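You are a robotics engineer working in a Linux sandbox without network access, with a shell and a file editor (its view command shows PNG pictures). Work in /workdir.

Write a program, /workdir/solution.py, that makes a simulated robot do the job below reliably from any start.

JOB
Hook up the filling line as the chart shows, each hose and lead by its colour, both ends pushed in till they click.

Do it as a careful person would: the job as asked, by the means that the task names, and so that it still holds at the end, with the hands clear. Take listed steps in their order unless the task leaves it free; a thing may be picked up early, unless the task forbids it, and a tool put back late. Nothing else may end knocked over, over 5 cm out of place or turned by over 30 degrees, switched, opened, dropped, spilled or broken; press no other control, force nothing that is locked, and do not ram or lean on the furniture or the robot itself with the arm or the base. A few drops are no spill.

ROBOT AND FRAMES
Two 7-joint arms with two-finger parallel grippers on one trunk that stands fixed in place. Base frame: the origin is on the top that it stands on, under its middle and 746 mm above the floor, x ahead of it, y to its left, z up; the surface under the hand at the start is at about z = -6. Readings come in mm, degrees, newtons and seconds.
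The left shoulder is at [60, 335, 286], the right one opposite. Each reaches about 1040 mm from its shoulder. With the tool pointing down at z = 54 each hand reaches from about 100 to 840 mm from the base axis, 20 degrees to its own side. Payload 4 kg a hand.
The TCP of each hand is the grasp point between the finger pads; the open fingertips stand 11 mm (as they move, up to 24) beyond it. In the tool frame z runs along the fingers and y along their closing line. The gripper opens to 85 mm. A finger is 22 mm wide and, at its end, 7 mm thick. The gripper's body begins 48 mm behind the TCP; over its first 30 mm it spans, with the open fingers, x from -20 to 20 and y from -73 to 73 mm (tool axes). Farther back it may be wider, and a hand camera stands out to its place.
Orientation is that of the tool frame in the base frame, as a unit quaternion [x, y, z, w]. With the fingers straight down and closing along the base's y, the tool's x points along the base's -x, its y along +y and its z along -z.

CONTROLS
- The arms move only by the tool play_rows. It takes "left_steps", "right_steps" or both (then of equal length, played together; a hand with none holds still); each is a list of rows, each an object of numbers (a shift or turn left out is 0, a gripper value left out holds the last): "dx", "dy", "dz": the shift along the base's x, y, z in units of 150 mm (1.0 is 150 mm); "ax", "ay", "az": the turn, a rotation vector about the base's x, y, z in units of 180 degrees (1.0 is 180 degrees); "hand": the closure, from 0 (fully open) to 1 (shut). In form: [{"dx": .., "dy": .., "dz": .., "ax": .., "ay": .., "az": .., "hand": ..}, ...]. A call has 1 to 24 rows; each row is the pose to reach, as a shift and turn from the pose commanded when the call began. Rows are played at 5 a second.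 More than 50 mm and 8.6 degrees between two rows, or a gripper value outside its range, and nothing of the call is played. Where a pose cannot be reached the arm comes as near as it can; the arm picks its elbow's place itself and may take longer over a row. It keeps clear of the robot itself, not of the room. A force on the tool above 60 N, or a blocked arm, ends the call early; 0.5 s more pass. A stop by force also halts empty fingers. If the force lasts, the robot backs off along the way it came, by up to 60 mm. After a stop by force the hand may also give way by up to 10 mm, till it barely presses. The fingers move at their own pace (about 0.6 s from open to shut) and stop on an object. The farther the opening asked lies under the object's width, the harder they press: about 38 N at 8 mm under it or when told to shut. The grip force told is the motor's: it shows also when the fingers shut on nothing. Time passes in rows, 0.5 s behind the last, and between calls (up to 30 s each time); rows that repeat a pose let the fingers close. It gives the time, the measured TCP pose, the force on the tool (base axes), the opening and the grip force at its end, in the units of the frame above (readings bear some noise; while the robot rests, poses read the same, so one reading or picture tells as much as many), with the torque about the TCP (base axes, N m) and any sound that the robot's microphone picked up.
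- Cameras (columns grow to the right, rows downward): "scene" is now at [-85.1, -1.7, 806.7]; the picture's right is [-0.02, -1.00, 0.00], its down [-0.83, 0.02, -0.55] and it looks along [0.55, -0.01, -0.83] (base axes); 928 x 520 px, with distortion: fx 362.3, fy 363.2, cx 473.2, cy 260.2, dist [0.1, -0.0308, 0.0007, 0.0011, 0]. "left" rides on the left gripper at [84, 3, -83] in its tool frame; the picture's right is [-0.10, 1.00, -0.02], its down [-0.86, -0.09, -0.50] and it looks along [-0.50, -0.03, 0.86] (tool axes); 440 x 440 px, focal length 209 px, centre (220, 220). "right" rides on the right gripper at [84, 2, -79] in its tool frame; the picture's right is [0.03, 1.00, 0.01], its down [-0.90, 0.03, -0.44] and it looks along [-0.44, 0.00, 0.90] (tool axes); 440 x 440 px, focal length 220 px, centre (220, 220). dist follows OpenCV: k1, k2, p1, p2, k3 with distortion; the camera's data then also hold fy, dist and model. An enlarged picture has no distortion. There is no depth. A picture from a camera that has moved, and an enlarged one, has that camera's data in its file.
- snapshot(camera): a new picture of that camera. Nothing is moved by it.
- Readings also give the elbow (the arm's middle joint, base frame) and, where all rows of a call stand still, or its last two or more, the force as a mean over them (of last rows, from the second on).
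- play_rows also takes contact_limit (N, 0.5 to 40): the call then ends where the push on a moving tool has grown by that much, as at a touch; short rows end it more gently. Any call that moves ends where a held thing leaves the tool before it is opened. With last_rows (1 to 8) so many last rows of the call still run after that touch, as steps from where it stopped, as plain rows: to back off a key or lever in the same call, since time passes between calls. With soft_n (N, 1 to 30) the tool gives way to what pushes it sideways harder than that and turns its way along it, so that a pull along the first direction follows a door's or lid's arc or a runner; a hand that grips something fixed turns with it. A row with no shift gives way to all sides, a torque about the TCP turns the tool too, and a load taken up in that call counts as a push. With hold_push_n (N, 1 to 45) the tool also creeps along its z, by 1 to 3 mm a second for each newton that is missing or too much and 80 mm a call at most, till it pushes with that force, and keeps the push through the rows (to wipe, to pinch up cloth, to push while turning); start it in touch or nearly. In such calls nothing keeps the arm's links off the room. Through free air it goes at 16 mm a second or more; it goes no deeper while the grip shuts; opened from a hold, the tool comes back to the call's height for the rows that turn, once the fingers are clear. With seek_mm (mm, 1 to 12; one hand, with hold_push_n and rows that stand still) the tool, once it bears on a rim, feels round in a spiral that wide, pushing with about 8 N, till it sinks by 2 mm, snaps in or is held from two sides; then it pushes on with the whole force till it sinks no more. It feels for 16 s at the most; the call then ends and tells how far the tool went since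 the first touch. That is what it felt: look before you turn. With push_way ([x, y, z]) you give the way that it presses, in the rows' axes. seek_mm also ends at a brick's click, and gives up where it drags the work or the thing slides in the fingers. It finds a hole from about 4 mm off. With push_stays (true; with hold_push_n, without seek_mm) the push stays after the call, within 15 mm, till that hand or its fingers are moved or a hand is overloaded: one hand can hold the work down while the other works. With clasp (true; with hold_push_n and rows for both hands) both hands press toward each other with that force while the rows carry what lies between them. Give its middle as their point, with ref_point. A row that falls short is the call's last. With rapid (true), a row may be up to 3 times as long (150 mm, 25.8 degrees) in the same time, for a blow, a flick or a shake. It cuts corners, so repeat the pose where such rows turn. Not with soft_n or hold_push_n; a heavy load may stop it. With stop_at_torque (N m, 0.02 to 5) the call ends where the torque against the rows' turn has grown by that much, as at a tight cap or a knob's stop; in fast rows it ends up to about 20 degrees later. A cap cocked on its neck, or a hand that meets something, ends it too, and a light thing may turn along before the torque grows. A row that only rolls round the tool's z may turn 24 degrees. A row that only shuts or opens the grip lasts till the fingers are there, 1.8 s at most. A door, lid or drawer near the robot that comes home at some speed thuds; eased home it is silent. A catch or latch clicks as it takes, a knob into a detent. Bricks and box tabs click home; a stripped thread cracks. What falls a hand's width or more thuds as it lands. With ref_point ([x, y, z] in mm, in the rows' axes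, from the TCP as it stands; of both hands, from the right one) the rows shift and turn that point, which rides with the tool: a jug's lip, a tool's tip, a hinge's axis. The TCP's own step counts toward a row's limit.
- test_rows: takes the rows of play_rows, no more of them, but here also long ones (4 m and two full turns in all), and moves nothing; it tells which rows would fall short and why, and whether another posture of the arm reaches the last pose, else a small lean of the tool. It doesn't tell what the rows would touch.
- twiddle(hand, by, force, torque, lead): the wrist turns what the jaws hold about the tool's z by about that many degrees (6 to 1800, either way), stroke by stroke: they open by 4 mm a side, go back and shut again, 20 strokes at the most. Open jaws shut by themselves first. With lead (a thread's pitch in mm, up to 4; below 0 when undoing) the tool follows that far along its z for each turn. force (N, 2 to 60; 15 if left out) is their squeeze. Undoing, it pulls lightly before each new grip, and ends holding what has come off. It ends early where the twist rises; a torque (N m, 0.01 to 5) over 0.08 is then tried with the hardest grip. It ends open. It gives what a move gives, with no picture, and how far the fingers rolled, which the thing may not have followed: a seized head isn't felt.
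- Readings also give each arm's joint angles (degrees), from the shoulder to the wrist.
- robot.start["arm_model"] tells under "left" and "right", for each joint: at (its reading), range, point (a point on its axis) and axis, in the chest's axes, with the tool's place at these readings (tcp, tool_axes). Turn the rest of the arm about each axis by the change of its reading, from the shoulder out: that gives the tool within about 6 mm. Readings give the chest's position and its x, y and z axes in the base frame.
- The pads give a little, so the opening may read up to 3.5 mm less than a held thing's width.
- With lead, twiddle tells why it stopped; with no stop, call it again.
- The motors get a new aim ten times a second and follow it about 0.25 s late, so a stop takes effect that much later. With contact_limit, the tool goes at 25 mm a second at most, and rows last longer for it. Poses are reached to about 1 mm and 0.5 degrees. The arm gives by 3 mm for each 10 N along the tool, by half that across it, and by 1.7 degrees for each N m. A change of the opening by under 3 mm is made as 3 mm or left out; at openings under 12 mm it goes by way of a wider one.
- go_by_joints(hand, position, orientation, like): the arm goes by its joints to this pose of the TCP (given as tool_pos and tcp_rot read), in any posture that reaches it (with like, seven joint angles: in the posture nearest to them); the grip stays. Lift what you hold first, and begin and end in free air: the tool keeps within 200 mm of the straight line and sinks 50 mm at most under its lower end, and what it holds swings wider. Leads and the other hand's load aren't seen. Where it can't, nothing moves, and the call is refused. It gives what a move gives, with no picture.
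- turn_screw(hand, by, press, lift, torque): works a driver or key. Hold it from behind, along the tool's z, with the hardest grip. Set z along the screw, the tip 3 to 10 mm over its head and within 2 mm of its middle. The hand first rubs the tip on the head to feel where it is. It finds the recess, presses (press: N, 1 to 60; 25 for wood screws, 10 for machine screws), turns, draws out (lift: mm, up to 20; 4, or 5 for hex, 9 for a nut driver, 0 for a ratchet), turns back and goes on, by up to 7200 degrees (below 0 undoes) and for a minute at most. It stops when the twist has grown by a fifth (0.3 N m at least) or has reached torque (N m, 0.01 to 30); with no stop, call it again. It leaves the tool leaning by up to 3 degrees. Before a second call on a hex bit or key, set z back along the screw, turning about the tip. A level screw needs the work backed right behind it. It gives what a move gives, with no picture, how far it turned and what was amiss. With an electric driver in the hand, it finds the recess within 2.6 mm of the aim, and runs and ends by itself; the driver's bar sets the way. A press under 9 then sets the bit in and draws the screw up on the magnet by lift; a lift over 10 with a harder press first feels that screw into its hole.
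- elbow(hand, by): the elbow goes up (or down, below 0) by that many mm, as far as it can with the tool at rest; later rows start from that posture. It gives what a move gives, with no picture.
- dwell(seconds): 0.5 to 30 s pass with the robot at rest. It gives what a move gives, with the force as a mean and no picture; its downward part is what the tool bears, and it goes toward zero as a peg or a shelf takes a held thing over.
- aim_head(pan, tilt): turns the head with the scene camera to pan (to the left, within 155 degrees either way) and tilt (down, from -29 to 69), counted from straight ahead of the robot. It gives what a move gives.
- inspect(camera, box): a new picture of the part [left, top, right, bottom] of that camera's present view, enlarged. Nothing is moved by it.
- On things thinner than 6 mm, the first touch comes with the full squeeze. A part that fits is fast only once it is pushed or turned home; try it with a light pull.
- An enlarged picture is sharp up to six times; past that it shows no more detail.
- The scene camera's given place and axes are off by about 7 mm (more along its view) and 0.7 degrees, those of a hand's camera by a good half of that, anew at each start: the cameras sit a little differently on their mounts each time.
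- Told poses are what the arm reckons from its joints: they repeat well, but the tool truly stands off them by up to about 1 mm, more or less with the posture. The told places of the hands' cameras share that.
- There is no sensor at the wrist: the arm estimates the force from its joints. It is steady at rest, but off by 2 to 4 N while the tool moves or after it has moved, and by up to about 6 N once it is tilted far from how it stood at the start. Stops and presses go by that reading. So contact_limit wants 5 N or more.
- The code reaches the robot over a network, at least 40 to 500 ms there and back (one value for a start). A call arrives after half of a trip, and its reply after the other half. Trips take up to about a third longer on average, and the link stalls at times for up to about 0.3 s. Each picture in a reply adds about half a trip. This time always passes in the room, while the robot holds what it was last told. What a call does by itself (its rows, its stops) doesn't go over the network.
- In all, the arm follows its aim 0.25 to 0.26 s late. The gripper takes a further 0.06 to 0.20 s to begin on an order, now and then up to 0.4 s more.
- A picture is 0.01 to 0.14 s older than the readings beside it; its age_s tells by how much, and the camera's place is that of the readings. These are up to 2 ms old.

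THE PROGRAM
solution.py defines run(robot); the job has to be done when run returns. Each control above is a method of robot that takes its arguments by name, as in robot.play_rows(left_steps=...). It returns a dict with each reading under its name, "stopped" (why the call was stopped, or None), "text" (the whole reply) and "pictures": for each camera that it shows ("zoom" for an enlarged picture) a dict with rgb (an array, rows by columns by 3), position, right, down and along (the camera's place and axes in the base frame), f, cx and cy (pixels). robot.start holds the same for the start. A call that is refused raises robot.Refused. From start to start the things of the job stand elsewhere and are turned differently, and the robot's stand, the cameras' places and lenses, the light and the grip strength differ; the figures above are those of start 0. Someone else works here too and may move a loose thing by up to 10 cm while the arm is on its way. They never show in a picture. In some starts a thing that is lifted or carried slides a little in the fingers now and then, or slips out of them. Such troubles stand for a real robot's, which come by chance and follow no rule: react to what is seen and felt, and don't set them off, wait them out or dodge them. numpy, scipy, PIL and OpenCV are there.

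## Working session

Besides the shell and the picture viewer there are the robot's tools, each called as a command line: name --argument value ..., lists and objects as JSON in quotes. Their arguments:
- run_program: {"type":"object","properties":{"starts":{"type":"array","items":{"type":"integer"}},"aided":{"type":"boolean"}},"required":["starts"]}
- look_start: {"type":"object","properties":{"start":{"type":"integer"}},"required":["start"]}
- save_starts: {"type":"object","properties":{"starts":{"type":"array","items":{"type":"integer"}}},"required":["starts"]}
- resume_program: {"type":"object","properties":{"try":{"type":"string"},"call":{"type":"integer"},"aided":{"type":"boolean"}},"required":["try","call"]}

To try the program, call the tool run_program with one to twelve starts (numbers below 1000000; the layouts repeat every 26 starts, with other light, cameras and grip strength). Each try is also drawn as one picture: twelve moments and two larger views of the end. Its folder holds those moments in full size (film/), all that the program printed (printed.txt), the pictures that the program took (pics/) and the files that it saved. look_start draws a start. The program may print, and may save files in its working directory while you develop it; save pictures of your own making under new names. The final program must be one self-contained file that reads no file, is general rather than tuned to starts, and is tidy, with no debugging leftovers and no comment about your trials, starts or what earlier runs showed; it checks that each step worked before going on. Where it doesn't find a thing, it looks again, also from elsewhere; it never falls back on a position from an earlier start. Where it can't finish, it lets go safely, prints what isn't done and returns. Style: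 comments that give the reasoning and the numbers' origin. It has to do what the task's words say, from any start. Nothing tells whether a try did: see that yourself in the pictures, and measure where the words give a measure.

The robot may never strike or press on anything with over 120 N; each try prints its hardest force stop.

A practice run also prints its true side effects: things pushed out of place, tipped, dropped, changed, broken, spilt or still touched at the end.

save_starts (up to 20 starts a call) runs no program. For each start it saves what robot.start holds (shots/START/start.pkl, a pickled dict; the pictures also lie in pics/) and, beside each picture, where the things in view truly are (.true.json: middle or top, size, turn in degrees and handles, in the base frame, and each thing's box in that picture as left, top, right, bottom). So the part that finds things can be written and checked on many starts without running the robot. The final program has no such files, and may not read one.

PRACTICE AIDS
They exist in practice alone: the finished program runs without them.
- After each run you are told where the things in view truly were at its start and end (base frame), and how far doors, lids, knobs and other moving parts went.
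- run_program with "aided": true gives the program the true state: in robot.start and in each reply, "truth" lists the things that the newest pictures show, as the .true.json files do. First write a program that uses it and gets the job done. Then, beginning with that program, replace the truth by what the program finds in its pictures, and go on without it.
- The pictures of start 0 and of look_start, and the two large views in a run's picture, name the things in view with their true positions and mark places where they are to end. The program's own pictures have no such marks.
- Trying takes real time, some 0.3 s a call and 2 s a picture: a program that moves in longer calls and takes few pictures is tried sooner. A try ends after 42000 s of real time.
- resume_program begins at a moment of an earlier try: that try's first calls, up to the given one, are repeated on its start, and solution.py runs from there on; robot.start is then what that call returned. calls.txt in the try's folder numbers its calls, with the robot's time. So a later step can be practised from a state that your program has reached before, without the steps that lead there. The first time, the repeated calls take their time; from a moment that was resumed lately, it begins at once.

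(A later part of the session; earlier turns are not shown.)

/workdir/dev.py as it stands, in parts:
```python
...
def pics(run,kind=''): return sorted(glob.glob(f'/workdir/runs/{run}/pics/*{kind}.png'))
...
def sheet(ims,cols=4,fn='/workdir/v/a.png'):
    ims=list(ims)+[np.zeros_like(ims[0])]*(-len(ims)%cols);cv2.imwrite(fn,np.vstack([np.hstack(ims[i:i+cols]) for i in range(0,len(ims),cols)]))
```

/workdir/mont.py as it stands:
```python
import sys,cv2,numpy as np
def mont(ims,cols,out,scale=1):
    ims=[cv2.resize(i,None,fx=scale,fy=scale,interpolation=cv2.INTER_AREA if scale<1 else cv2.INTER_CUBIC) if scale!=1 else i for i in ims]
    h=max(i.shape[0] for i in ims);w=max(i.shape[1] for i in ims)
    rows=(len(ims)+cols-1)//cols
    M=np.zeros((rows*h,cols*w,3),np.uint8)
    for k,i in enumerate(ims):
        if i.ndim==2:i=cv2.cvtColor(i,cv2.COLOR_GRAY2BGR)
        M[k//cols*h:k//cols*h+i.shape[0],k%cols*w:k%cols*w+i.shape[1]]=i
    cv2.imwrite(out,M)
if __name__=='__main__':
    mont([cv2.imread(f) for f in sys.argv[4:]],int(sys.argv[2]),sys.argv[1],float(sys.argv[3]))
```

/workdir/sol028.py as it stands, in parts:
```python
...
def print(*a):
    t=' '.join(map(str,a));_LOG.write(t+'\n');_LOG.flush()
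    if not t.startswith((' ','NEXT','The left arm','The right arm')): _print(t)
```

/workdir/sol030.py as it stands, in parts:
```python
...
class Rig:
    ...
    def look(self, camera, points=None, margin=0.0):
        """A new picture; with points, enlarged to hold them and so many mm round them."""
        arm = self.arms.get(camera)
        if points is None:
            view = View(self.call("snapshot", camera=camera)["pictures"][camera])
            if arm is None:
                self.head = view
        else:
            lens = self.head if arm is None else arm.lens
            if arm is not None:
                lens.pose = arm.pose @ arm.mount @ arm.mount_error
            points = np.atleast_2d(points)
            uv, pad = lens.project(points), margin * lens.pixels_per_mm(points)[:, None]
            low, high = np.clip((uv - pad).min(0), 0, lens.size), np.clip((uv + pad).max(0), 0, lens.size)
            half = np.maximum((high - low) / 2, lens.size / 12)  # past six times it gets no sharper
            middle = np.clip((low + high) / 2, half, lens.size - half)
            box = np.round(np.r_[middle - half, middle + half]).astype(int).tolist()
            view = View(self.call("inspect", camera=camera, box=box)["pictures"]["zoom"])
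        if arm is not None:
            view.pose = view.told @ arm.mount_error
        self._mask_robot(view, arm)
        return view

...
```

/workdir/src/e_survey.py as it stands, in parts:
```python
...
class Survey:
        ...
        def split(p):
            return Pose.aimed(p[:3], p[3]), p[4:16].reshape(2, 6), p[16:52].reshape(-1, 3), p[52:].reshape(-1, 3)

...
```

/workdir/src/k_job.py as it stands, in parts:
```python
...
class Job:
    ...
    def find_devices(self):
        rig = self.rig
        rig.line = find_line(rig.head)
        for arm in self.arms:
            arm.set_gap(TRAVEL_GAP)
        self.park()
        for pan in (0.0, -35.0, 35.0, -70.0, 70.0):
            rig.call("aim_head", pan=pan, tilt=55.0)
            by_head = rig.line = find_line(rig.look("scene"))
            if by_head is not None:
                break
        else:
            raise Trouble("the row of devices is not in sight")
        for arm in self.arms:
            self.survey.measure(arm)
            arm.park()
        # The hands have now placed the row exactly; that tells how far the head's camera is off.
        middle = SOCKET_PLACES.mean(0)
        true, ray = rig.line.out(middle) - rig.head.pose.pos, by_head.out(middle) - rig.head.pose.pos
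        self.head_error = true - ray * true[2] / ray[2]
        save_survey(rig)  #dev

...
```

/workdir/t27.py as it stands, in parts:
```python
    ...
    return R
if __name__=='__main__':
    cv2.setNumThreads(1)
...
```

View /workdir/v/a.png

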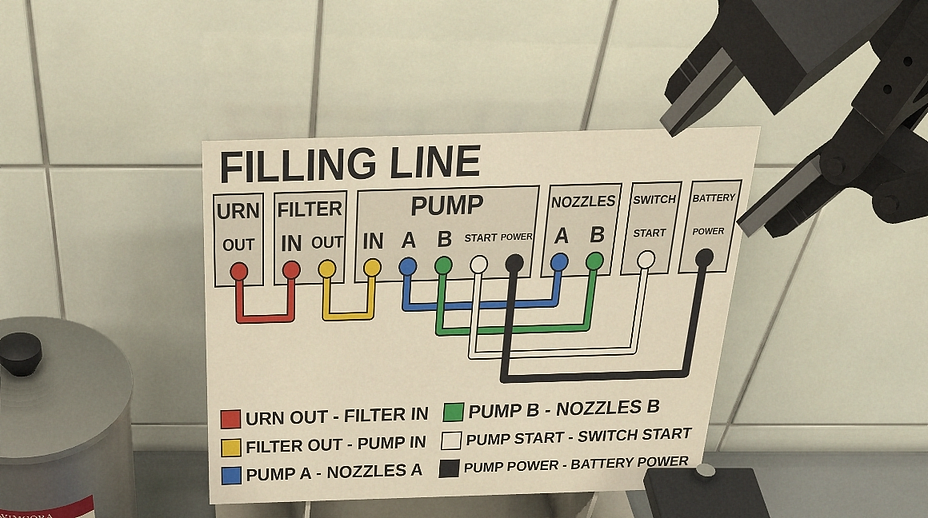

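run_program --starts '[3016,3017,3019,3020,3021,3023,3025,3026,3028,3029,3030,3032]'

```text
start 3016: the program ran to its end; ended at 799 s after 534 calls; force stops 0; side effects: none; picture: runs/030_start3016/film.png
truly, at the start (base frame, mm): red hose middle [627.0, -101.0, -1.0]; red coupler middle [745.0, -89.0, 2.0], turned 101.0 degrees; red coupler middle [507.0, -100.0, 2.0], turned -93.0 degrees; yellow hose middle [769.0, 14.0, -1.0]; yellow coupler middle [884.0, 20.0, 2.0], turned -85.0 degrees; yellow coupler middle [654.0, 9.0, 2.0], turned 91.0 degrees; blue hose middle [735.0, 45.0, 1.0]; blue coupler middle [903.0, 66.0, 2.0], turned -71.0 degrees; blue coupler middle [574.0, 111.0, 2.0], turned 49.0 degrees; green hose middle [315.0, 116.0, -2.0]; green coupler middle [484.0, 58.0, 2.0], turned -115.0 degrees; green coupler middle [140.0, 158.0, 2.0], turned 77.0 degrees; white lead middle [387.0, 29.0, -3.0]; white plug middle [567.0, 60.0, 1.0], turned 129.0 degrees; white plug middle [202.0, 3.0, 1.0], turned -66.0 degrees; black lead middle [416.0, -95.0, -3.0]
truly, at the end (base frame, mm): red hose middle [765.0, -56.0, 32.0]; red coupler middle [827.0, -115.0, 40.0], turned -178.0 degrees; red coupler middle [727.0, -121.0, 40.0], turned -177.0 degrees; yellow hose middle [645.0, -61.0, 35.0]; yellow coupler middle [677.0, -123.0, 40.0], turned 4.0 degrees; yellow coupler middle [607.0, -127.0, 40.0], turned 4.0 degrees; blue hose middle [446.0, -55.0, 28.0]; blue coupler middle [562.0, -130.0, 40.0], turned -176.0 degrees; blue coupler middle [353.0, -142.0, 40.0], turned 7.0 degrees; green hose middle [413.0, -56.0, 33.0]; green coupler middle [517.0, -132.0, 40.0], turned -155.0 degrees; green coupler middle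 [308.0, -144.0, 40.0], turned -176.0 degrees; white lead middle [345.0, -54.0, 27.0]; white plug middle [468.0, -136.0, 40.0], turned -176.0 degrees; white plug middle [238.0, -149.0, 40.0], turned 24.0 degrees; black lead middle [283.0, -60.0, 17.0]
All twelve ends are home as the chart shows.

start 3017: the program ran to its end; ended at 837 s after 517 calls; force stops 0; side effects: none; picture: runs/030_start3017/film.png
truly, at the start (base frame, mm): red hose middle [303.0, 121.0, 0.0]; red coupler middle [258.0, 232.0, 4.0], turned -161.0 degrees; red coupler middle [362.0, 18.0, 4.0], turned 37.0 degrees; yellow hose middle [287.0, 128.0, 3.0]; yellow coupler middle [349.0, 225.0, 4.0], turned 149.0 degrees; yellow coupler middle [232.0, 27.0, 4.0], turned -29.0 degrees; blue hose middle [139.0, 83.0, 0.0]; blue coupler middle [161.0, 262.0, 4.0], turned 167.0 degrees; blue coupler middle [117.0, -96.0, 4.0], turned -6.0 degrees; green hose middle [216.0, -384.0, 0.0]; green coupler middle [201.0, -204.0, 4.0], turned -172.0 degrees; green coupler middle [206.0, -562.0, 4.0], turned 172.0 degrees; white lead middle [311.0, -321.0, -2.0]; white plug middle [324.0, -132.0, 2.0], turned -17.0 degrees; white plug middle [378.0, -496.0, 2.0], turned -147.0 degrees; black lead middle [277.0, -324.0, -2.0]
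truly, at the end (base frame, mm): red hose middle [354.0, 139.0, 37.0]; red coupler middle [419.0, 195.0, 42.0], turned -106.0 degrees; red coupler middle [418.0, 95.0, 41.0], turned 91.0 degrees; yellow hose middle [353.0, 1.0, 37.0]; yellow coupler middle [417.0, 46.0, 42.0], turned -85.0 degrees; yellow coupler middle [415.0, -25.0, 42.0], turned -92.0 degrees; blue hose middle [333.0, -180.0, 32.0]; blue coupler middle [416.0, -70.0, 42.0], turned -98.0 degrees; blue coupler middle [414.0, -280.0, 41.0], turned 100.0 degrees; green hose middle [334.0, -213.0, 29.0]; green coupler middle [416.0, -115.0, 41.0], turned 71.0 degrees; green coupler middle [414.0, -325.0, 41.0], turned -92.0 degrees; white lead middle [329.0, -284.0, 19.0]; white plug middle [416.0, -165.0, 41.0], turned -90.0 degrees; white plug middle [414.0, -395.0, 41.0], turned -92.0 degrees; black lead middle [325.0, -336.0, 19.0]
All twelve ends are home as the chart shows.

start 3019: the program ran to its end; ended at 742 s after 495 calls; force stops 0; side effects: none; picture: runs/030_start3019/film.png
truly, at the start (base frame, mm): red hose middle [393.0, 102.0, -2.0]; red coupler middle [345.0, 212.0, 2.0], turned 21.0 degrees; red coupler middle [444.0, -6.0, 2.0], turned 24.0 degrees; yellow hose middle [263.0, 70.0, -2.0]; yellow coupler middle [268.0, 184.0, 2.0], turned -3.0 degrees; yellow coupler middle [260.0, -43.0, 2.0], turned -177.0 degrees; blue hose middle [180.0, -69.0, -2.0]; blue coupler middle [92.0, 73.0, 2.0], turned -130.0 degrees; blue coupler middle [178.0, -242.0, 2.0], turned -19.0 degrees; green hose middle [205.0, -365.0, -2.0]; green coupler middle [268.0, -203.0, 2.0], turned -32.0 degrees; white lead middle [456.0, -356.0, -4.0]; white plug middle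 [493.0, -170.0, 0.0], turned 157.0 degrees; white plug middle [503.0, -537.0, 0.0], turned 17.0 degrees; black lead middle [381.0, -353.0, -4.0]; black plug middle [313.0, -160.0, 1.0], turned -139.0 degrees
truly, at the end (base frame, mm): red hose middle [417.0, 82.0, 35.0]; red coupler middle [474.0, 147.0, 40.0], turned -87.0 degrees; red coupler middle [486.0, 48.0, 39.0], turned 100.0 degrees; yellow hose middle [432.0, -34.0, 34.0]; yellow coupler middle [492.0, -1.0, 39.0], turned -84.0 degrees; yellow coupler middle [500.0, -71.0, 39.0], turned -86.0 degrees; blue hose middle [438.0, -235.0, 27.0]; blue coupler middle [505.0, -116.0, 39.0], turned 96.0 degrees; blue coupler middle [530.0, -324.0, 39.0], turned 97.0 degrees; green hose middle [441.0, -270.0, 30.0]; green coupler middle [511.0, -161.0, 39.0], turned -73.0 degrees; green coupler middle [535.0, -369.0, 40.0], turned 93.0 degrees; white lead middle [447.0, -340.0, 18.0]; white plug middle [517.0, -210.0, 39.0], turned -82.0 degrees; white plug middle [545.0, -438.0, 39.0], turned 97.0 degrees; black lead middle [448.0, -390.0, 18.0]
All twelve ends are home as the chart shows.

start 3020: the program ran to its end; ended at 901 s after 552 calls; force stops 0; side effects: none; picture: runs/030_start3020/film.png
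truly, at the start (base frame, mm): red hose middle [728.0, 4.0, -4.0]; red coupler middle [828.0, 69.0, 0.0], turned 123.0 degrees; red coupler middle [632.0, -65.0, 0.0], turned -60.0 degrees; yellow hose middle [822.0, 94.0, -4.0]; yellow coupler middle [937.0, 101.0, 0.0], turned -90.0 degrees; yellow coupler middle [709.0, 74.0, 0.0], turned -71.0 degrees; blue hose middle [755.0, 238.0, -4.0]; blue coupler middle [924.0, 233.0, 0.0], turned -114.0 degrees; blue coupler middle [633.0, 137.0, 0.0], turned 156.0 degrees; green hose middle [170.0, -18.0, -4.0]; green coupler middle [339.0, 40.0, 0.0], turned 102.0 degrees; green coupler middle [6.0, -91.0, 0.0], turned 114.0 degrees; white lead middle [363.0, -25.0, -6.0]; white plug middle [555.0, -24.0, -2.0], turned -97.0 degrees; white plug middle [194.0, -99.0, -2.0], turned 133.0 degrees; black lead middle [278.0, 114.0, -6.0]
truly, at the end (base frame, mm): red hose middle [767.0, -12.0, 33.0]; red coupler middle [829.0, -69.0, 38.0], turned 7.0 degrees; red coupler middle [730.0, -80.0, 37.0], turned 7.0 degrees; yellow hose middle [645.0, -25.0, 33.0]; yellow coupler middle [680.0, -85.0, 38.0], turned 7.0 degrees; yellow coupler middle [610.0, -93.0, 37.0], turned 7.0 degrees; blue hose middle [446.0, -28.0, 28.0]; blue coupler middle [566.0, -98.0, 38.0], turned -174.0 degrees; blue coupler middle [357.0, -120.0, 37.0], turned -175.0 degrees; green hose middle [414.0, -33.0, 22.0]; green coupler middle [521.0, -102.0, 37.0], turned -170.0 degrees; green coupler middle [312.0, -125.0, 37.0], turned -175.0 degrees; white lead middle [342.0, -36.0, 16.0]; white plug middle [471.0, -109.0, 37.0], turned -174.0 degrees; white plug middle [243.0, -133.0, 37.0], turned -175.0 degrees; black lead middle [292.0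, -36.0, 20.0]
Trying again, since a finger came down on something beside the red cord.
All twelve ends are home as the chart shows.

start 3021: the program ran to its end; ended at 758 s after 499 calls; force stops 0; side effects: none; picture: runs/030_start3021/film.png
truly, at the start (base frame, mm): red hose middle [442.0, 214.0, 0.0]; red coupler middle [514.0, 310.0, 3.0], turned 139.0 degrees; red coupler middle [381.0, 111.0, 3.0], turned -30.0 degrees; yellow hose middle [299.0, 149.0, 4.0]; yellow coupler middle [363.0, 242.0, 3.0], turned -51.0 degrees; yellow coupler middle [252.0, 44.0, 3.0], turned 169.0 degrees; blue hose middle [294.0, 167.0, -1.0]; blue coupler middle [247.0, 341.0, 3.0], turned 18.0 degrees; blue coupler middle [343.0, -6.0, 3.0], turned 16.0 degrees; green hose middle [196.0, -286.0, -1.0]; green coupler middle [195.0, -107.0, 3.0], turned 176.0 degrees; green coupler middle [231.0, -462.0, 3.0], turned -161.0 degrees; white lead middle [437.0, -243.0, -2.0]; white plug middle [412.0, -53.0, 2.0], turned 2.0 degrees; white plug middle [411.0, -435.0, 2.0], turned 157.0 degrees; black lead middle [347.0, -289.0, -2.0]
truly, at the end (base frame, mm): red hose middle [436.0, 146.0, 36.0]; red coupler middle [505.0, 195.0, 41.0], turned 88.0 degrees; red coupler middle [496.0, 95.0, 41.0], turned -91.0 degrees; yellow hose middle [424.0, 24.0, 37.0]; yellow coupler middle [491.0, 46.0, 41.0], turned -96.0 degrees; yellow coupler middle [484.0, -24.0, 41.0], turned -95.0 degrees; blue hose middle [387.0, -171.0, 32.0]; blue coupler middle [480.0, -69.0, 41.0], turned -99.0 degrees; blue coupler middle [459.0, -278.0, 41.0], turned 85.0 degrees; green hose middle [385.0, -205.0, 28.0]; green coupler middle [476.0, -114.0, 41.0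], turned 73.0 degrees; green coupler middle [456.0, -323.0, 41.0], turned 85.0 degrees; white lead middle [375.0, -277.0, 19.0]; white plug middle [472.0, -164.0, 41.0], turned -93.0 degrees; white plug middle [450.0, -392.0, 41.0], turned -95.0 degrees; black lead middle [366.0, -324.0, 20.0]
All twelve ends are home as the chart shows.

start 3023: the program ran to its end; ended at 1016 s after 558 calls; force stops 0; side effects: none; picture: runs/030_start3023/film.png
truly, at the start (base frame, mm): red hose middle [319.0, 266.0, 3.0]; red coupler middle [287.0, 381.0, 7.0], turned 12.0 degrees; red coupler middle [347.0, 149.0, 7.0], turned -167.0 degrees; yellow hose middle [240.0, 202.0, 3.0]; yellow coupler middle [209.0, 313.0, 7.0], turned -162.0 degrees; yellow coupler middle [278.0, 93.0, 7.0], turned 21.0 degrees; blue hose middle [182.0, 69.0, 3.0]; blue coupler middle [94.0, 219.0, 7.0], turned -139.0 degrees; blue coupler middle [223.0, -104.0, 7.0], turned 8.0 degrees; green hose middle [152.0, -209.0, 3.0]; green coupler middle [67.0, -50.0, 7.0], turned -150.0 degrees; green coupler middle [216.0, -375.0, 7.0], turned 16.0 degrees; white lead middle [285.0, -264.0, 1.0]; white plug middle [296.0, -70.0, 5.0], turned 163.0 degrees; white plug middle [271.0, -452.0, 6.0], turned -38.0 degrees; black lead middle [204.0, -247.0, 1.0]
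truly, at the end (base frame, mm): red hose middle [325.0, 202.0, 42.0]; red coupler middle [389.0, 259.0, 45.0], turned -95.0 degrees; red coupler middle [388.0, 159.0, 45.0], turned -84.0 degrees; yellow hose middle [325.0, 81.0, 39.0]; yellow coupler middle [389.0, 109.0, 44.0], turned 110.0 degrees; yellow coupler middle [389.0, 39.0, 44.0], turned 90.0 degrees; blue hose middle [308.0, -118.0, 30.0]; blue coupler middle [389.0, -6.0, 44.0], turned -89.0 degrees; blue coupler middle [389.0, -216.0, 44.0], turned 107.0 degrees; green hose middle [307.0, -152.0, 33.0]; green coupler middle [388.0, -51.0, 45.0], turned 92.0 degrees; green coupler middle [389.0, -261.0, 44.0], turned 91.0 degrees; white lead middle [304.0, -222.0, 23.0]; white plug middle [390.0, -101.0, 44.0], turned 89.0 degrees; white plug middle [389.0, -331.0, 45.0], turned -81.0 degrees; black lead middle [298.0, -271.0, 30.0]
All twelve ends are home as the chart shows.

start 3025: the program ran to its end; ended at 845 s after 563 calls; force stops 0; side effects: none; picture: runs/030_start3025/film.png
truly, at the start (base frame, mm): red hose middle [461.0, 101.0, -4.0]; red coupler middle [458.0, 220.0, 0.0], turned 2.0 degrees; red coupler middle [441.0, -17.0, 0.0], turned 164.0 degrees; yellow hose middle [353.0, 184.0, -3.0]; yellow coupler middle [372.0, 296.0, 0.0], turned 168.0 degrees; yellow coupler middle [353.0, 69.0, 0.0], turned 5.0 degrees; blue hose middle [216.0, 61.0, -4.0]; blue coupler middle [273.0, 229.0, 0.0], turned -32.0 degrees; blue coupler middle [221.0, -113.0, 0.0], turned -167.0 degrees; green hose middle [205.0, -357.0, -4.0]; green coupler middle [268.0, -200.0, 0.0], turned -38.0 degrees; green coupler middle [233.0, -527.0, 0.0], turned -150.0 degrees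; white lead middle [425.0, -266.0, -5.0]; white plug middle [469.0, -88.0, -1.0], turned 24.0 degrees; white plug middle [388.0, -445.0, -1.0], turned -158.0 degrees; black lead middle [349.0, -230.0, -6.0]
truly, at the end (base frame, mm): red hose middle [424.0, 146.0, 32.0]; red coupler middle [487.0, 202.0, 38.0], turned 92.0 degrees; red coupler middle [488.0, 102.0, 38.0], turned 91.0 degrees; yellow hose middle [424.0, 24.0, 32.0]; yellow coupler middle [488.0, 53.0, 38.0], turned -87.0 degrees; yellow coupler middle [488.0, -18.0, 38.0], turned -13.0 degrees; blue hose middle [407.0, -174.0, 25.0]; blue coupler middle [488.0, -63.0, 38.0], turned -88.0 degrees; blue coupler middle [489.0, -272.0, 38.0], turned -105.0 degrees; green hose middle [407.0, -208.0, 28.0]; green coupler middle [488.0, -108.0, 38.0], turned -89.0 degrees; green coupler middle [489.0, -318.0, 38.0], turned 83.0 degrees; white lead middle [404.0, -270.0, 16.0]; white plug middle [490.0, -158.0, 38.0], turned -89.0 degrees; white plug middle [491.0, -387.0, 38.0], turned -90.0 degrees; black lead middle [401.0, -326.0, 17.0]
Trying again, since a finger came down on something beside the red cord.
All twelve ends are home as the chart shows.

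start 3026: the program ran to its end; ended at 1098 s after 610 calls; force stops 0; side effects: none; picture: runs/030_start3026/film.png
truly, at the start (base frame, mm): red hose middle [864.0, -134.0, 0.0]; red coupler middle [979.0, -159.0, 3.0], turned 83.0 degrees; red coupler middle [753.0, -87.0, 3.0], turned -119.0 degrees; yellow hose middle [673.0, 127.0, 0.0]; yellow coupler middle [788.0, 125.0, 3.0], turned 90.0 degrees; yellow coupler middle [558.0, 131.0, 3.0], turned -92.0 degrees; blue hose middle [840.0, 61.0, -1.0]; blue coupler middle [983.0, -41.0, 3.0], turned -139.0 degrees; blue coupler middle [671.0, 91.0, 3.0], turned 96.0 degrees; green hose middle [293.0, 78.0, -1.0]; green coupler middle [460.0, 72.0, 3.0], turned 111.0 degrees; green coupler middle [178.0, 189.0, 3.0], turned -156.0 degrees; white lead middle [483.0, -63.0, -2.0]; white plug middle [659.0, -100.0, 2.0], turned -134.0 degrees; white plug middle [315.0, -141.0, 2.0], turned 127.0 degrees; black lead middle [361.0, -57.0, -2.0]
truly, at the end (base frame, mm): red hose middle [807.0, -117.0, 34.0]; red coupler middle [862.0, -182.0, 41.0], turned 1.0 degrees; red coupler middle [762.0, -180.0, 41.0], turned 178.0 degrees; yellow hose middle [684.0, -114.0, 37.0]; yellow coupler middle [712.0, -179.0, 41.0], turned -2.0 degrees; yellow coupler middle [642.0, -177.0, 41.0], turned -6.0 degrees; blue hose middle [489.0, -92.0, 31.0]; blue coupler middle [597.0, -176.0, 40.0], turned -173.0 degrees; blue coupler middle [387.0, -172.0, 41.0], turned 173.0 degrees; green hose middle [454.0, -92.0, 28.0]; green coupler middle [552.0, -175.0, 41.0], turned -3.0 degrees; green coupler middle [342.0, -171.0, 41.0], turned 4.0 degrees; white lead middle [383.0, -86.0, 20.0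]; white plug middle [502.0, -175.0, 41.0], turned 180.0 degrees; white plug middle [272.0, -170.0, 41.0], turned 176.0 degrees; black lead middle [333.0, -81.0, 19.0]
Trying again, since the red plug is not where it was seen.
All twelve ends are home as the chart shows.

start 3028: the program ran to its end; ended at 1609 s after 977 calls; force stops 1, the hardest at 86 N; side effects: none; picture: runs/030_start3028/film.png
truly, at the start (base frame, mm): red hose middle [382.0, 65.0, -2.0]; red coupler middle [322.0, 167.0, 1.0], turned -149.0 degrees; red coupler middle [418.0, -49.0, 1.0], turned 11.0 degrees; yellow hose middle [347.0, 104.0, 2.0]; yellow coupler middle [356.0, 218.0, 1.0], turned 178.0 degrees; yellow coupler middle [351.0, -11.0, 1.0], turned 1.0 degrees; blue hose middle [178.0, -39.0, -3.0]; blue coupler middle [215.0, 138.0, 1.0], turned -1.0 degrees; blue coupler middle [136.0, -214.0, 1.0], turned 145.0 degrees; green hose middle [303.0, -541.0, -3.0]; green coupler middle [357.0, -370.0, 1.0], turned 172.0 degrees; green coupler middle [214.0, -695.0, 1.0], turned -32.0 degrees; white lead middle [391.0, -229.0, -4.0]; white plug middle [268.0, -93.0, 0.0], turned -107.0 degrees; white plug middle [429.0, -409.0, 0.0], turned -16.0 degrees; black lead middle [276.0, -298.0, -4.0]
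truly, at the end (base frame, mm): red hose middle [415.0, 67.0, 34.0]; red coupler middle [480.0, 123.0, 39.0], turned -95.0 degrees; red coupler middle [478.0, 23.0, 39.0], turned 97.0 degrees; yellow hose middle [419.0, -62.0, 21.0]; yellow coupler middle [478.0, -26.0, 39.0], turned -91.0 degrees; yellow coupler middle [476.0, -97.0, 38.0], turned -91.0 degrees; blue hose middle [397.0, -258.0, 29.0]; blue coupler middle [475.0, -141.0, 39.0], turned 92.0 degrees; blue coupler middle [472.0, -352.0, 39.0], turned 93.0 degrees; green hose middle [397.0, -278.0, 20.0]; green coupler middle [475.0, -186.0, 39.0], turned 83.0 degrees; green coupler middle [471.0, -396.0, 39.0], turned 94.0 degrees; white lead middle [397.0, -336.0, 23.0]; white plug middle [475.0, -237.0, 39.0], turned -74.0 degrees; white plug middle [472.0, -466.0, 39.0], turned 94.0 degrees; black lead middle [381.0, -420.0, 25.0]
Trying again, since a finger came down on something beside the white cord.
Trying again, since a finger came down on something beside the white cord.
Trying again, since the white plug is no longer properly in the fingers.
Trying again, since the white plug is no longer properly in the fingers.
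Trying again, since the white cord caught, or its plug slipped out, on the way.
Trying again, since the white plug is not where it was seen.
Trying again, since the white plug has moved.
Trying again, since the white plug is not where it was seen.
Trying again, since the white plug has moved.
Trying again, since the white plug has moved.
Trying again, since the white plug has moved.
Trying again, since the white cord caught, or its plug slipped out, on the way.
Trying again, since the right arm was stopped: stopped (right hand): the force on the tool passed its limit at 86 N (the readings are from after the stop); the commanded pose is now the measured one.
Trying again, since the right arm was stopped: stopped (right hand): the arm was blocked; the commanded pose is now the measured one.
Trying again, since the fingers did not get beside the white plug.
Trying again, since the fingers did not get beside the white plug.
All twelve ends are home as the chart shows.

start 3029: the program ran to its end; ended at 807 s after 510 calls; force stops 0; side effects: none; picture: runs/030_start3029/film.png
truly, at the start (base frame, mm): red hose middle [423.0, 78.0, -5.0]; red coupler middle [447.0, 195.0, -1.0], turned -6.0 degrees; red coupler middle [390.0, -38.0, -1.0], turned -18.0 degrees; yellow hose middle [396.0, 198.0, -5.0]; yellow coupler middle [447.0, 301.0, -1.0], turned 153.0 degrees; yellow coupler middle [345.0, 95.0, -1.0], turned -25.0 degrees; blue hose middle [180.0, 107.0, -5.0]; blue coupler middle [201.0, 281.0, -1.0], turned -21.0 degrees; blue coupler middle [237.0, -53.0, -1.0], turned -145.0 degrees; green hose middle [154.0, -352.0, -5.0]; green coupler middle [194.0, -176.0, -1.0], turned -2.0 degrees; white lead middle [372.0, -339.0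, -6.0]; white plug middle [364.0, -148.0, -2.0], turned -174.0 degrees; white plug middle [405.0, -522.0, -3.0], turned 27.0 degrees; black lead middle [337.0, -401.0, -4.0]; black plug middle [399.0, -204.0, -2.0], turned -20.0 degrees
truly, at the end (base frame, mm): red hose middle [426.0, 120.0, 32.0]; red coupler middle [491.0, 174.0, 36.0], turned 87.0 degrees; red coupler middle [489.0, 74.0, 37.0], turned 85.0 degrees; yellow hose middle [422.0, -3.0, 31.0]; yellow coupler middle [487.0, 24.0, 37.0], turned 75.0 degrees; yellow coupler middle [485.0, -46.0, 36.0], turned -102.0 degrees; blue hose middle [399.0, -200.0, 24.0]; blue coupler middle [484.0, -91.0, 37.0], turned 87.0 degrees; blue coupler middle [478.0, -301.0, 36.0], turned 89.0 degrees; green hose middle [398.0, -235.0, 27.0]; green coupler middle [483.0, -136.0, 36.0], turned 87.0 degrees; green coupler middle [476.0, -346.0, 37.0], turned 87.0 degrees; white lead middle [396.0, -311.0, 15.0]; white plug middle [482.0, -186.0, 36.0], turned -91.0 degrees; white plug middle [475.0, -416.0, 37.0], turned 89.0 degrees; black lead middle [392.0, -348.0, 13.0]
All twelve ends are home as the chart shows.

start 3030: the program ran to its end; ended at 859 s after 525 calls; force stops 0; side effects: none; picture: runs/030_start3030/film.png
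truly, at the start (base frame, mm): red hose middle [730.0, -39.0, -4.0]; red coupler middle [849.0, -51.0, -1.0], turned 88.0 degrees; red coupler middle [613.0, -13.0, -1.0], turned -106.0 degrees; yellow hose middle [777.0, 93.0, -4.0]; yellow coupler middle [891.0, 80.0, -1.0], turned -92.0 degrees; yellow coupler middle [667.0, 122.0, -1.0], turned 74.0 degrees; blue hose middle [751.0, 201.0, -5.0]; blue coupler middle [899.0, 127.0, -1.0], turned -142.0 degrees; blue coupler middle [606.0, 148.0, -1.0], turned 137.0 degrees; green hose middle [332.0, 161.0, -5.0]; green coupler middle [482.0, 249.0, -1.0], turned 136.0 degrees; green coupler middle [165.0, 161.0, -1.0], turned -109.0 degrees; white lead middle [284.0, 47.0, -5.0]; white plug middle [466.0, -12.0, -2.0], turned -120.0 degrees; white plug middle [109.0, 11.0, -2.0], turned 127.0 degrees; black lead middle [242.0, -23.0, -6.0]
truly, at the end (base frame, mm): red hose middle [764.0, -47.0, 31.0]; red coupler middle [821.0, -108.0, 37.0], turned 4.0 degrees; red coupler middle [722.0, -113.0, 37.0], turned 152.0 degrees; yellow hose middle [641.0, -53.0, 32.0]; yellow coupler middle [672.0, -116.0, 37.0], turned -179.0 degrees; yellow coupler middle [602.0, -118.0, 37.0], turned 173.0 degrees; blue hose middle [442.0, -45.0, 28.0]; blue coupler middle [557.0, -121.0, 37.0], turned -180.0 degrees; blue coupler middle [347.0, -132.0, 37.0], turned -179.0 degrees; green hose middle [408.0, -47.0, 24.0]; green coupler middle [512.0, -123.0, 37.0], turned -175.0 degrees; green coupler middle [302.0, -134.0, 37.0], turned 6.0 degrees; white lead middle [337.0, -47.0, 16.0]; white plug middle [462.0, -127.0, 37.0], turned -177.0 degrees; white plug middle [232.0, -138.0, 37.0], turned -179.0 degrees; black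 lead middle [282.0, -45.0, 15.0]
All twelve ends are home as the chart shows.

start 3032: the program ran to its end; ended at 832 s after 512 calls; force stops 0; side effects: none; picture: runs/030_start3032/film.png
truly, at the start (base frame, mm): red hose middle [450.0, 179.0, 4.0]; red coupler middle [452.0, 299.0, 7.0], turned 180.0 degrees; red coupler middle [458.0, 60.0, 7.0], turned 3.0 degrees; yellow hose middle [431.0, 274.0, 4.0]; yellow coupler middle [484.0, 375.0, 6.0], turned 152.0 degrees; yellow coupler middle [383.0, 170.0, 7.0], turned -31.0 degrees; blue hose middle [248.0, 189.0, 3.0]; blue coupler middle [214.0, 365.0, 7.0], turned 15.0 degrees; blue coupler middle [260.0, 9.0, 7.0], turned -1.0 degrees; green hose middle [191.0, -229.0, 3.0]; green coupler middle [132.0, -61.0, 7.0], turned -149.0 degrees; green coupler middle [198.0, -405.0, 7.0], turned -6.0 degrees; white lead middle [427.0, -296.0, 2.0]; white plug middle [387.0, -130.0, 5.0], turned 42.0 degrees; white plug middle [374.0, -473.0, 6.0], turned -179.0 degrees; black lead middle [307.0, -274.0, 2.0]
truly, at the end (base frame, mm): red hose middle [416.0, 172.0, 40.0]; red coupler middle [483.0, 225.0, 45.0], turned 87.0 degrees; red coupler middle [478.0, 125.0, 45.0], turned 46.0 degrees; yellow hose middle [410.0, 51.0, 38.0]; yellow coupler middle [475.0, 75.0, 44.0], turned -91.0 degrees; yellow coupler middle [472.0, 5.0, 44.0], turned -124.0 degrees; blue hose middle [382.0, -146.0, 32.0]; blue coupler middle [470.0, -40.0, 45.0], turned -93.0 degrees; blue coupler middle [458.0, -250.0, 44.0], turned 109.0 degrees; green hose middle [380.0, -180.0, 35.0]; green coupler middle [467.0, -85.0, 44.0], turned 86.0 degrees; green coupler middle [457.0, -295.0,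 45.0], turned 82.0 degrees; white lead middle [373.0, -244.0, 23.0]; white plug middle [466.0, -135.0, 44.0], turned -92.0 degrees; white plug middle [454.0, -364.0, 45.0], turned -90.0 degrees; black lead middle [370.0, -298.0, 19.0]
All twelve ends are home as the chart shows.
```

```bash
cd /workdir && cmp solution.py sol030.py; ls runs/030_start3028 runs/030_start3028/film; wc -l runs/030_start3028/calls.txt; head -5 runs/030_start3028/calls.txt | cut -c1-250; grep -n -i "stopped\|blocked" runs/030_start3028/calls.txt | cut -c1-260
```

```text
runs/030_start3028:
calls.txt
film
film.png
pics
printed.txt
solution.py

runs/030_start3028/film:
00_0s.png
01_43s.png
02_98s.png
03_147s.png
04_240s.png
05_370s.png
06_577s.png
07_757s.png
08_935s.png
09_1096s.png
10_1351s.png
11_1609s.png
977 runs/030_start3028/calls.txt
1 1.7 s play_rows
2 3.4 s play_rows
3 5.7 s go_by_joints
4 7.9 s go_by_joints
5 10.5 s go_by_joints
```

View /workdir/runs/030_start3028/film.png

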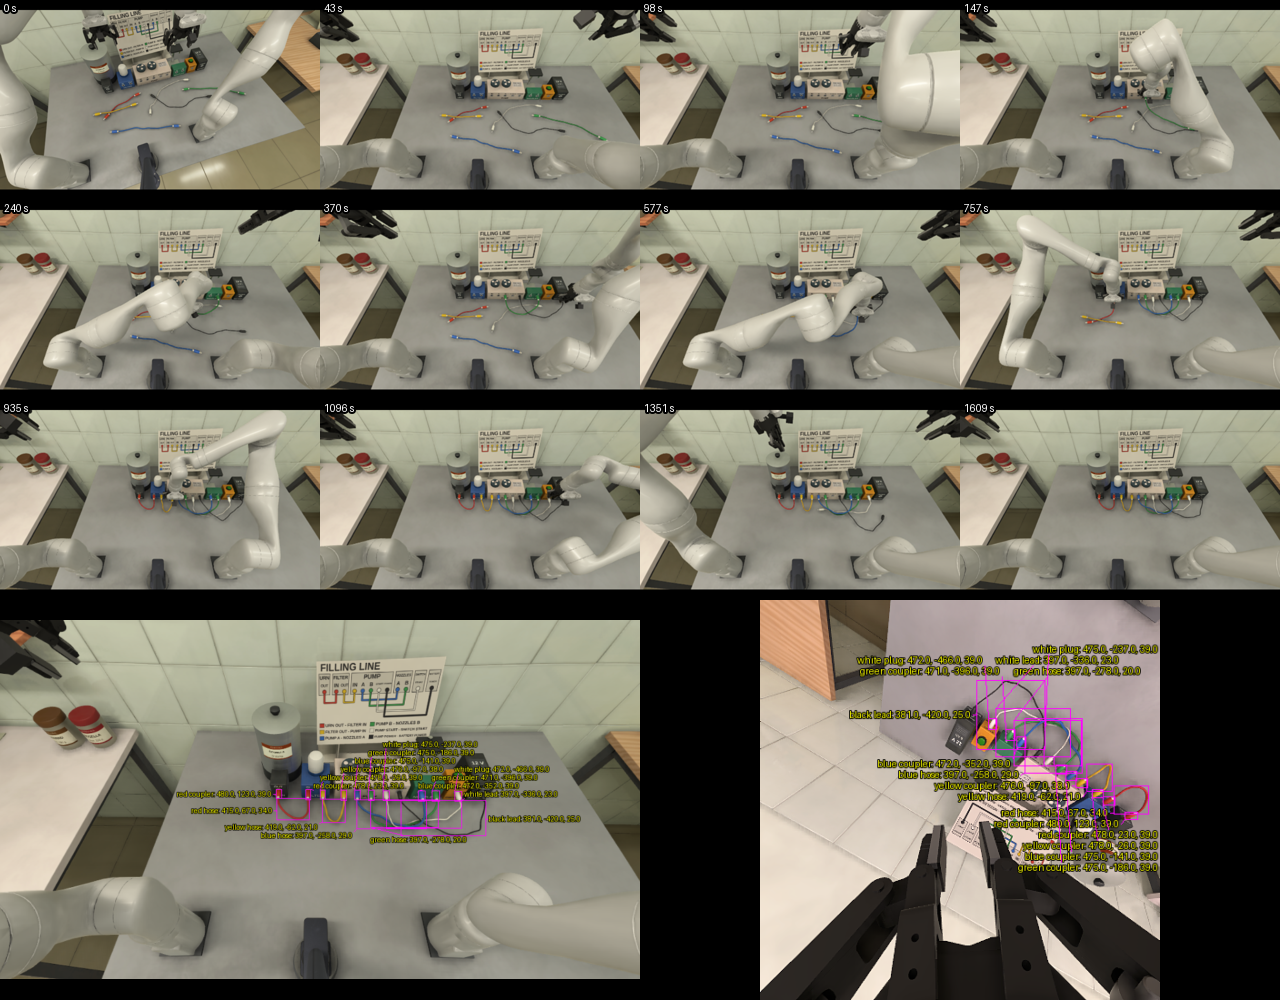

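```bash
cd /workdir && cat > t34.py <<'E'
from dev import *
def picmap(run):
    calls=[l.split() for l in open(f'/workdir/runs/{run}/calls.txt')]
    pc=[(int(c[0]),float(c[1]),c[3]) for c in calls if c[3] in('snapshot','inspect')]
    fs=sorted([p for p in pics(run) if not os.path.basename(p).startswith('000')],key=lambda p:int(os.path.basename(p).split('_')[0]))
    assert len(pc)==len(fs),(len(pc),len(fs))
    return calls,[(i,t,n,f) for (i,t,n),f in zip(pc,fs)]
def tiles(items,h=300):
    ims=[]
    for i,t,n,f in items:
        im=cv2.imread(f);s=h/max(im.shape[:2]);im=cv2.resize(im,None,fx=s,fy=s,interpolation=cv2.INTER_AREA);c=np.zeros((h,h,3),np.uint8);c[:im.shape[0],:im.shape[1]]=im[:h,:h]
        cv2.putText(c,f'{i} {t:.0f}s',(3,14),0,0.5,(255,0,255),1);ims.append(c)
    return ims
if __name__=='__main__':
    calls,P_=picmap('030_start3028')
    ab={'play_rows':'r','go_by_joints':'J','snapshot':'S','inspect':'i','aim_head':'h'}
    scene={i for i,t,n,f in P_ if cv2.imread(f).shape[1]>900 and cv2.imread(f).shape[0]<600}
    s=''
    for c in calls[230:]:
        i=int(c[0])
        if i in scene and i-1 not in scene: s+=f'\n{i} {c[1]}: '
        s+=ab[c[3]]+('!' if len(c)>4 else '')
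    print(s)
E
python3 t34.py
```

```text
JJJJrrirrrJJ
243 420.2: iiJJSiJJrrirrrJJ
259 450.1: iiJJJSirrirrrrrirrrrrrrrririrrJJ
291 505.6: iiJJSiJJrrrrrrrrJJ
309 546.6: iiJJSirrirrrrJrirrrrrrrrrrrrrrrrrrrrirJJ
349 612.0: iiJJJJJJJSirrirrrrrirrrrrrrrrrrrrrrrrrirJJ
391 676.0: iiJJSirrirrrrirrrrrrrrrrririrrJJ
423 726.3: iiJJSirrirrrrirrrrrrrrrrrrrrrrirJJJ
458 781.5: iiJJSirrirrirrrrirrrrrrrrrrrrrrirJJ
493 831.3: iiJJSiJrrirrrrirrrrrrrrrrrrrrrrirJJ
528 891.1: iiJJJJSiJrrirrrrrirrrrrrrrrrrrrrrrirJJ
566 954.7: iiJJSJSiJJrrirrrrrJJ
586 997.0: iiJJSiJSiJJ
597 1016.1: iiJJSiJSiJrrirJJ
613 1043.6: iiJJSiJSiJJ
624 1062.2: iiJJSiJrrirJJ
637 1082.6: iiJJSiJrrirJJ
650 1103.0: iiJJSiJrrirJJ
663 1123.3: iiJJSiJrrrrrrrJJ
679 1153.8: iiJJSJSiJrrirrirrrrrrJJJJJiJiJiJiJiJiJiJiJiJJJJJiiJJ
731 1234.7: iiJJSiJJJrrrrrrrJJJ
750 1275.1: iiJJSiJrrirrirrrirrrrrrrrrrrrrrirJJ
785 1325.7: iiJJSiJrrirrirJJ
801 1354.0: iiJJSiJJrrirrrrJJ
818 1387.7: iiJJSiJrrirrirrrrirrrrrrrrrrrrrrrrrrrririrJrirrrrrrrrrrrrrrrrirJJiJiJiJiJiJiJiJiJiJiJiJJJJJJJJJiiJJ
917 1522.1: iiJJSirrirrrrirrrrrrrrrrrrrirJJJJiJiJiJiJiJiJiJiJiJiJiJJJJiJJ
```

```bash
cd /workdir && rm -f v/a.png && python3 - <<'E'
from t34 import *
calls,P_=picmap('030_start3028')
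it=[p for p in P_ if p[0] in (244,260,292,310,567,587,664,680,728,732,751,802)]
ims=[]
for i,t,n,f in it:
    im=cv2.imread(f)[0:400,0:600].copy();im=cv2.resize(im,(510,340),interpolation=cv2.INTER_AREA);cv2.putText(im,f'{i} {t:.0f}s',(3,14),0,0.5,(255,0,255),1);ims.append(im)
sheet(ims,4)
print(' '.join(f'{c[0]}:{c[1]}{c[3][0]}' for c in calls[679:750]))
E
```

```text
680:1154.1i 681:1158.0g 682:1160.5g 683:1160.7s 684:1163.5g 685:1163.7s 686:1164.4i 687:1166.6g 688:1167.6p 689:1170.3p 690:1170.5i 691:1172.3p 692:1173.3p 693:1173.4i 694:1174.9p 695:1180.6p 696:1181.5p 697:1184.8p 698:1186.1p 699:1187.8p 700:1189.3g 701:1191.8g 702:1194.1g 703:1197.7g 704:1199.7g 705:1199.9i 706:1201.8g 707:1202.0i 708:1203.4g 709:1203.6i 710:1205.2g 711:1205.4i 712:1207.1g 713:1207.2i 714:1208.8g 715:1209.0i 716:1211.6g 717:1211.7i 718:1213.6g 719:1213.7i 720:1215.6g 721:1215.8i 722:1218.4g 723:1221.3g 724:1224.2g 725:1226.7g 726:1229.2g 727:1229.3i 728:1229.6i 729:1232.2g 730:1234.6g 731:1234.7i 732:1234.9i 733:1239.9g 734:1242.0g 735:1242.1s 736:1242.8i 737:1247.7g 738:1250.6g 739:1253.2g 740:1254.2p 741:1257.0p 742:1258.7p 743:1260.2p 744:1263.9p 745:1266.0p 746:1267.6p 747:1269.7g 748:1272.5g 749:1274.9g 750:1275.1i
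```

View /workdir/v/a.png

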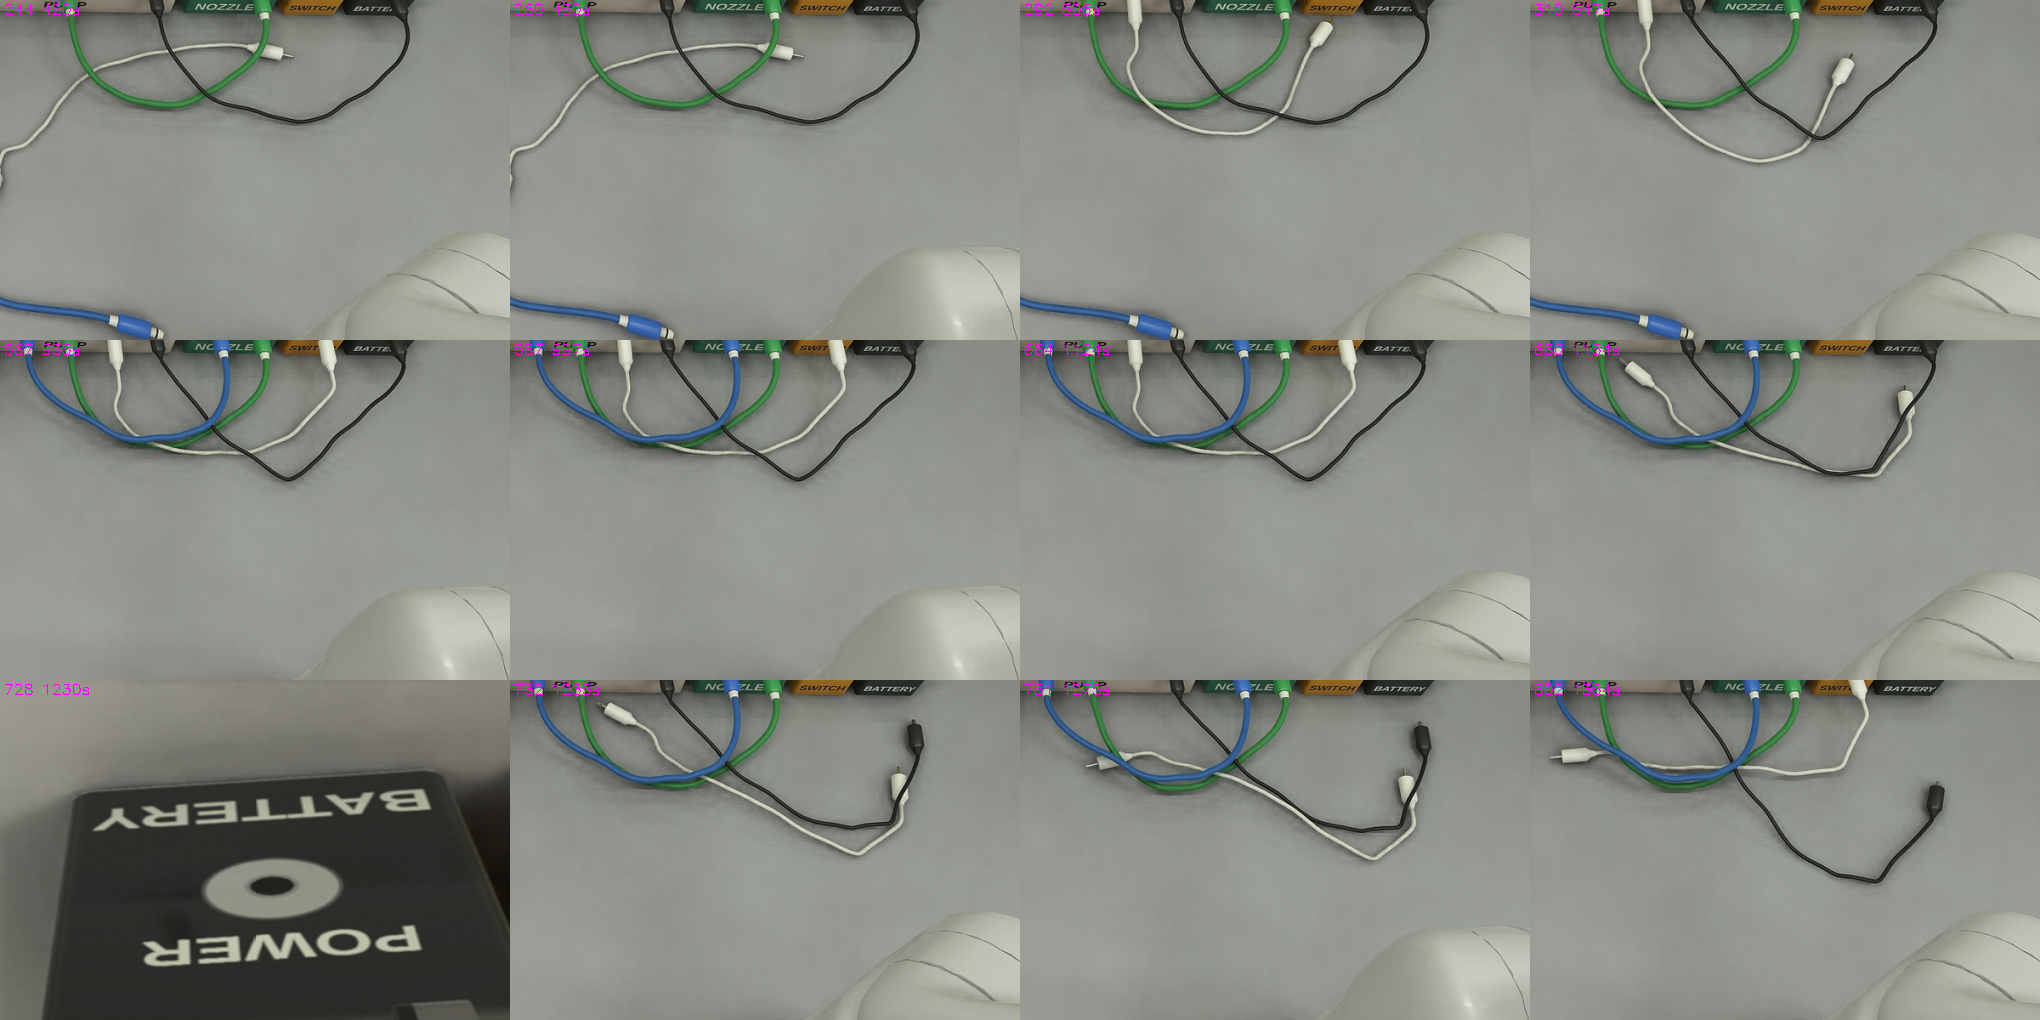

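```bash
cd /workdir && rm -f v/a.png && python3 - <<'E'
from t34 import *
calls,P_=picmap('030_start3028')
it=[p for p in P_ if 266<p[0]<291 or 316<p[0]<349 or 398<p[0]<423 or 683<p[0]<707]
sheet(tiles(it,330),6)
print(' '.join(f'{c[0]}:{c[1]}{c[3][0]}' for c in calls[266:291]))
print(' '.join(f'{c[0]}:{c[1]}{c[3][0]}' for c in calls[398:423]))
E
```

```text
267:467.8p 268:468.0i 269:469.9p 270:471.4p 271:479.2p 272:482.0p 273:487.2p 274:487.4i 275:488.8p 276:489.6p 277:490.5p 278:491.3p 279:492.1p 280:493.0p 281:493.8p 282:494.3p 283:495.1p 284:495.3i 285:497.2p 286:497.4i 287:498.8p 288:500.1p 289:502.6g 290:505.4g 291:505.6i
399:689.5i 400:691.5p 401:692.7p 402:699.6p 403:704.9p 404:705.0i 405:706.2p 406:707.0p 407:707.9p 408:708.7p 409:709.6p 410:710.4p 411:711.3p 412:712.3p 413:713.1p 414:714.6p 415:715.5p 416:715.6i 417:718.0p 418:718.1i 419:719.8p 420:721.0p 421:723.4g 422:726.2g 423:726.3i
```

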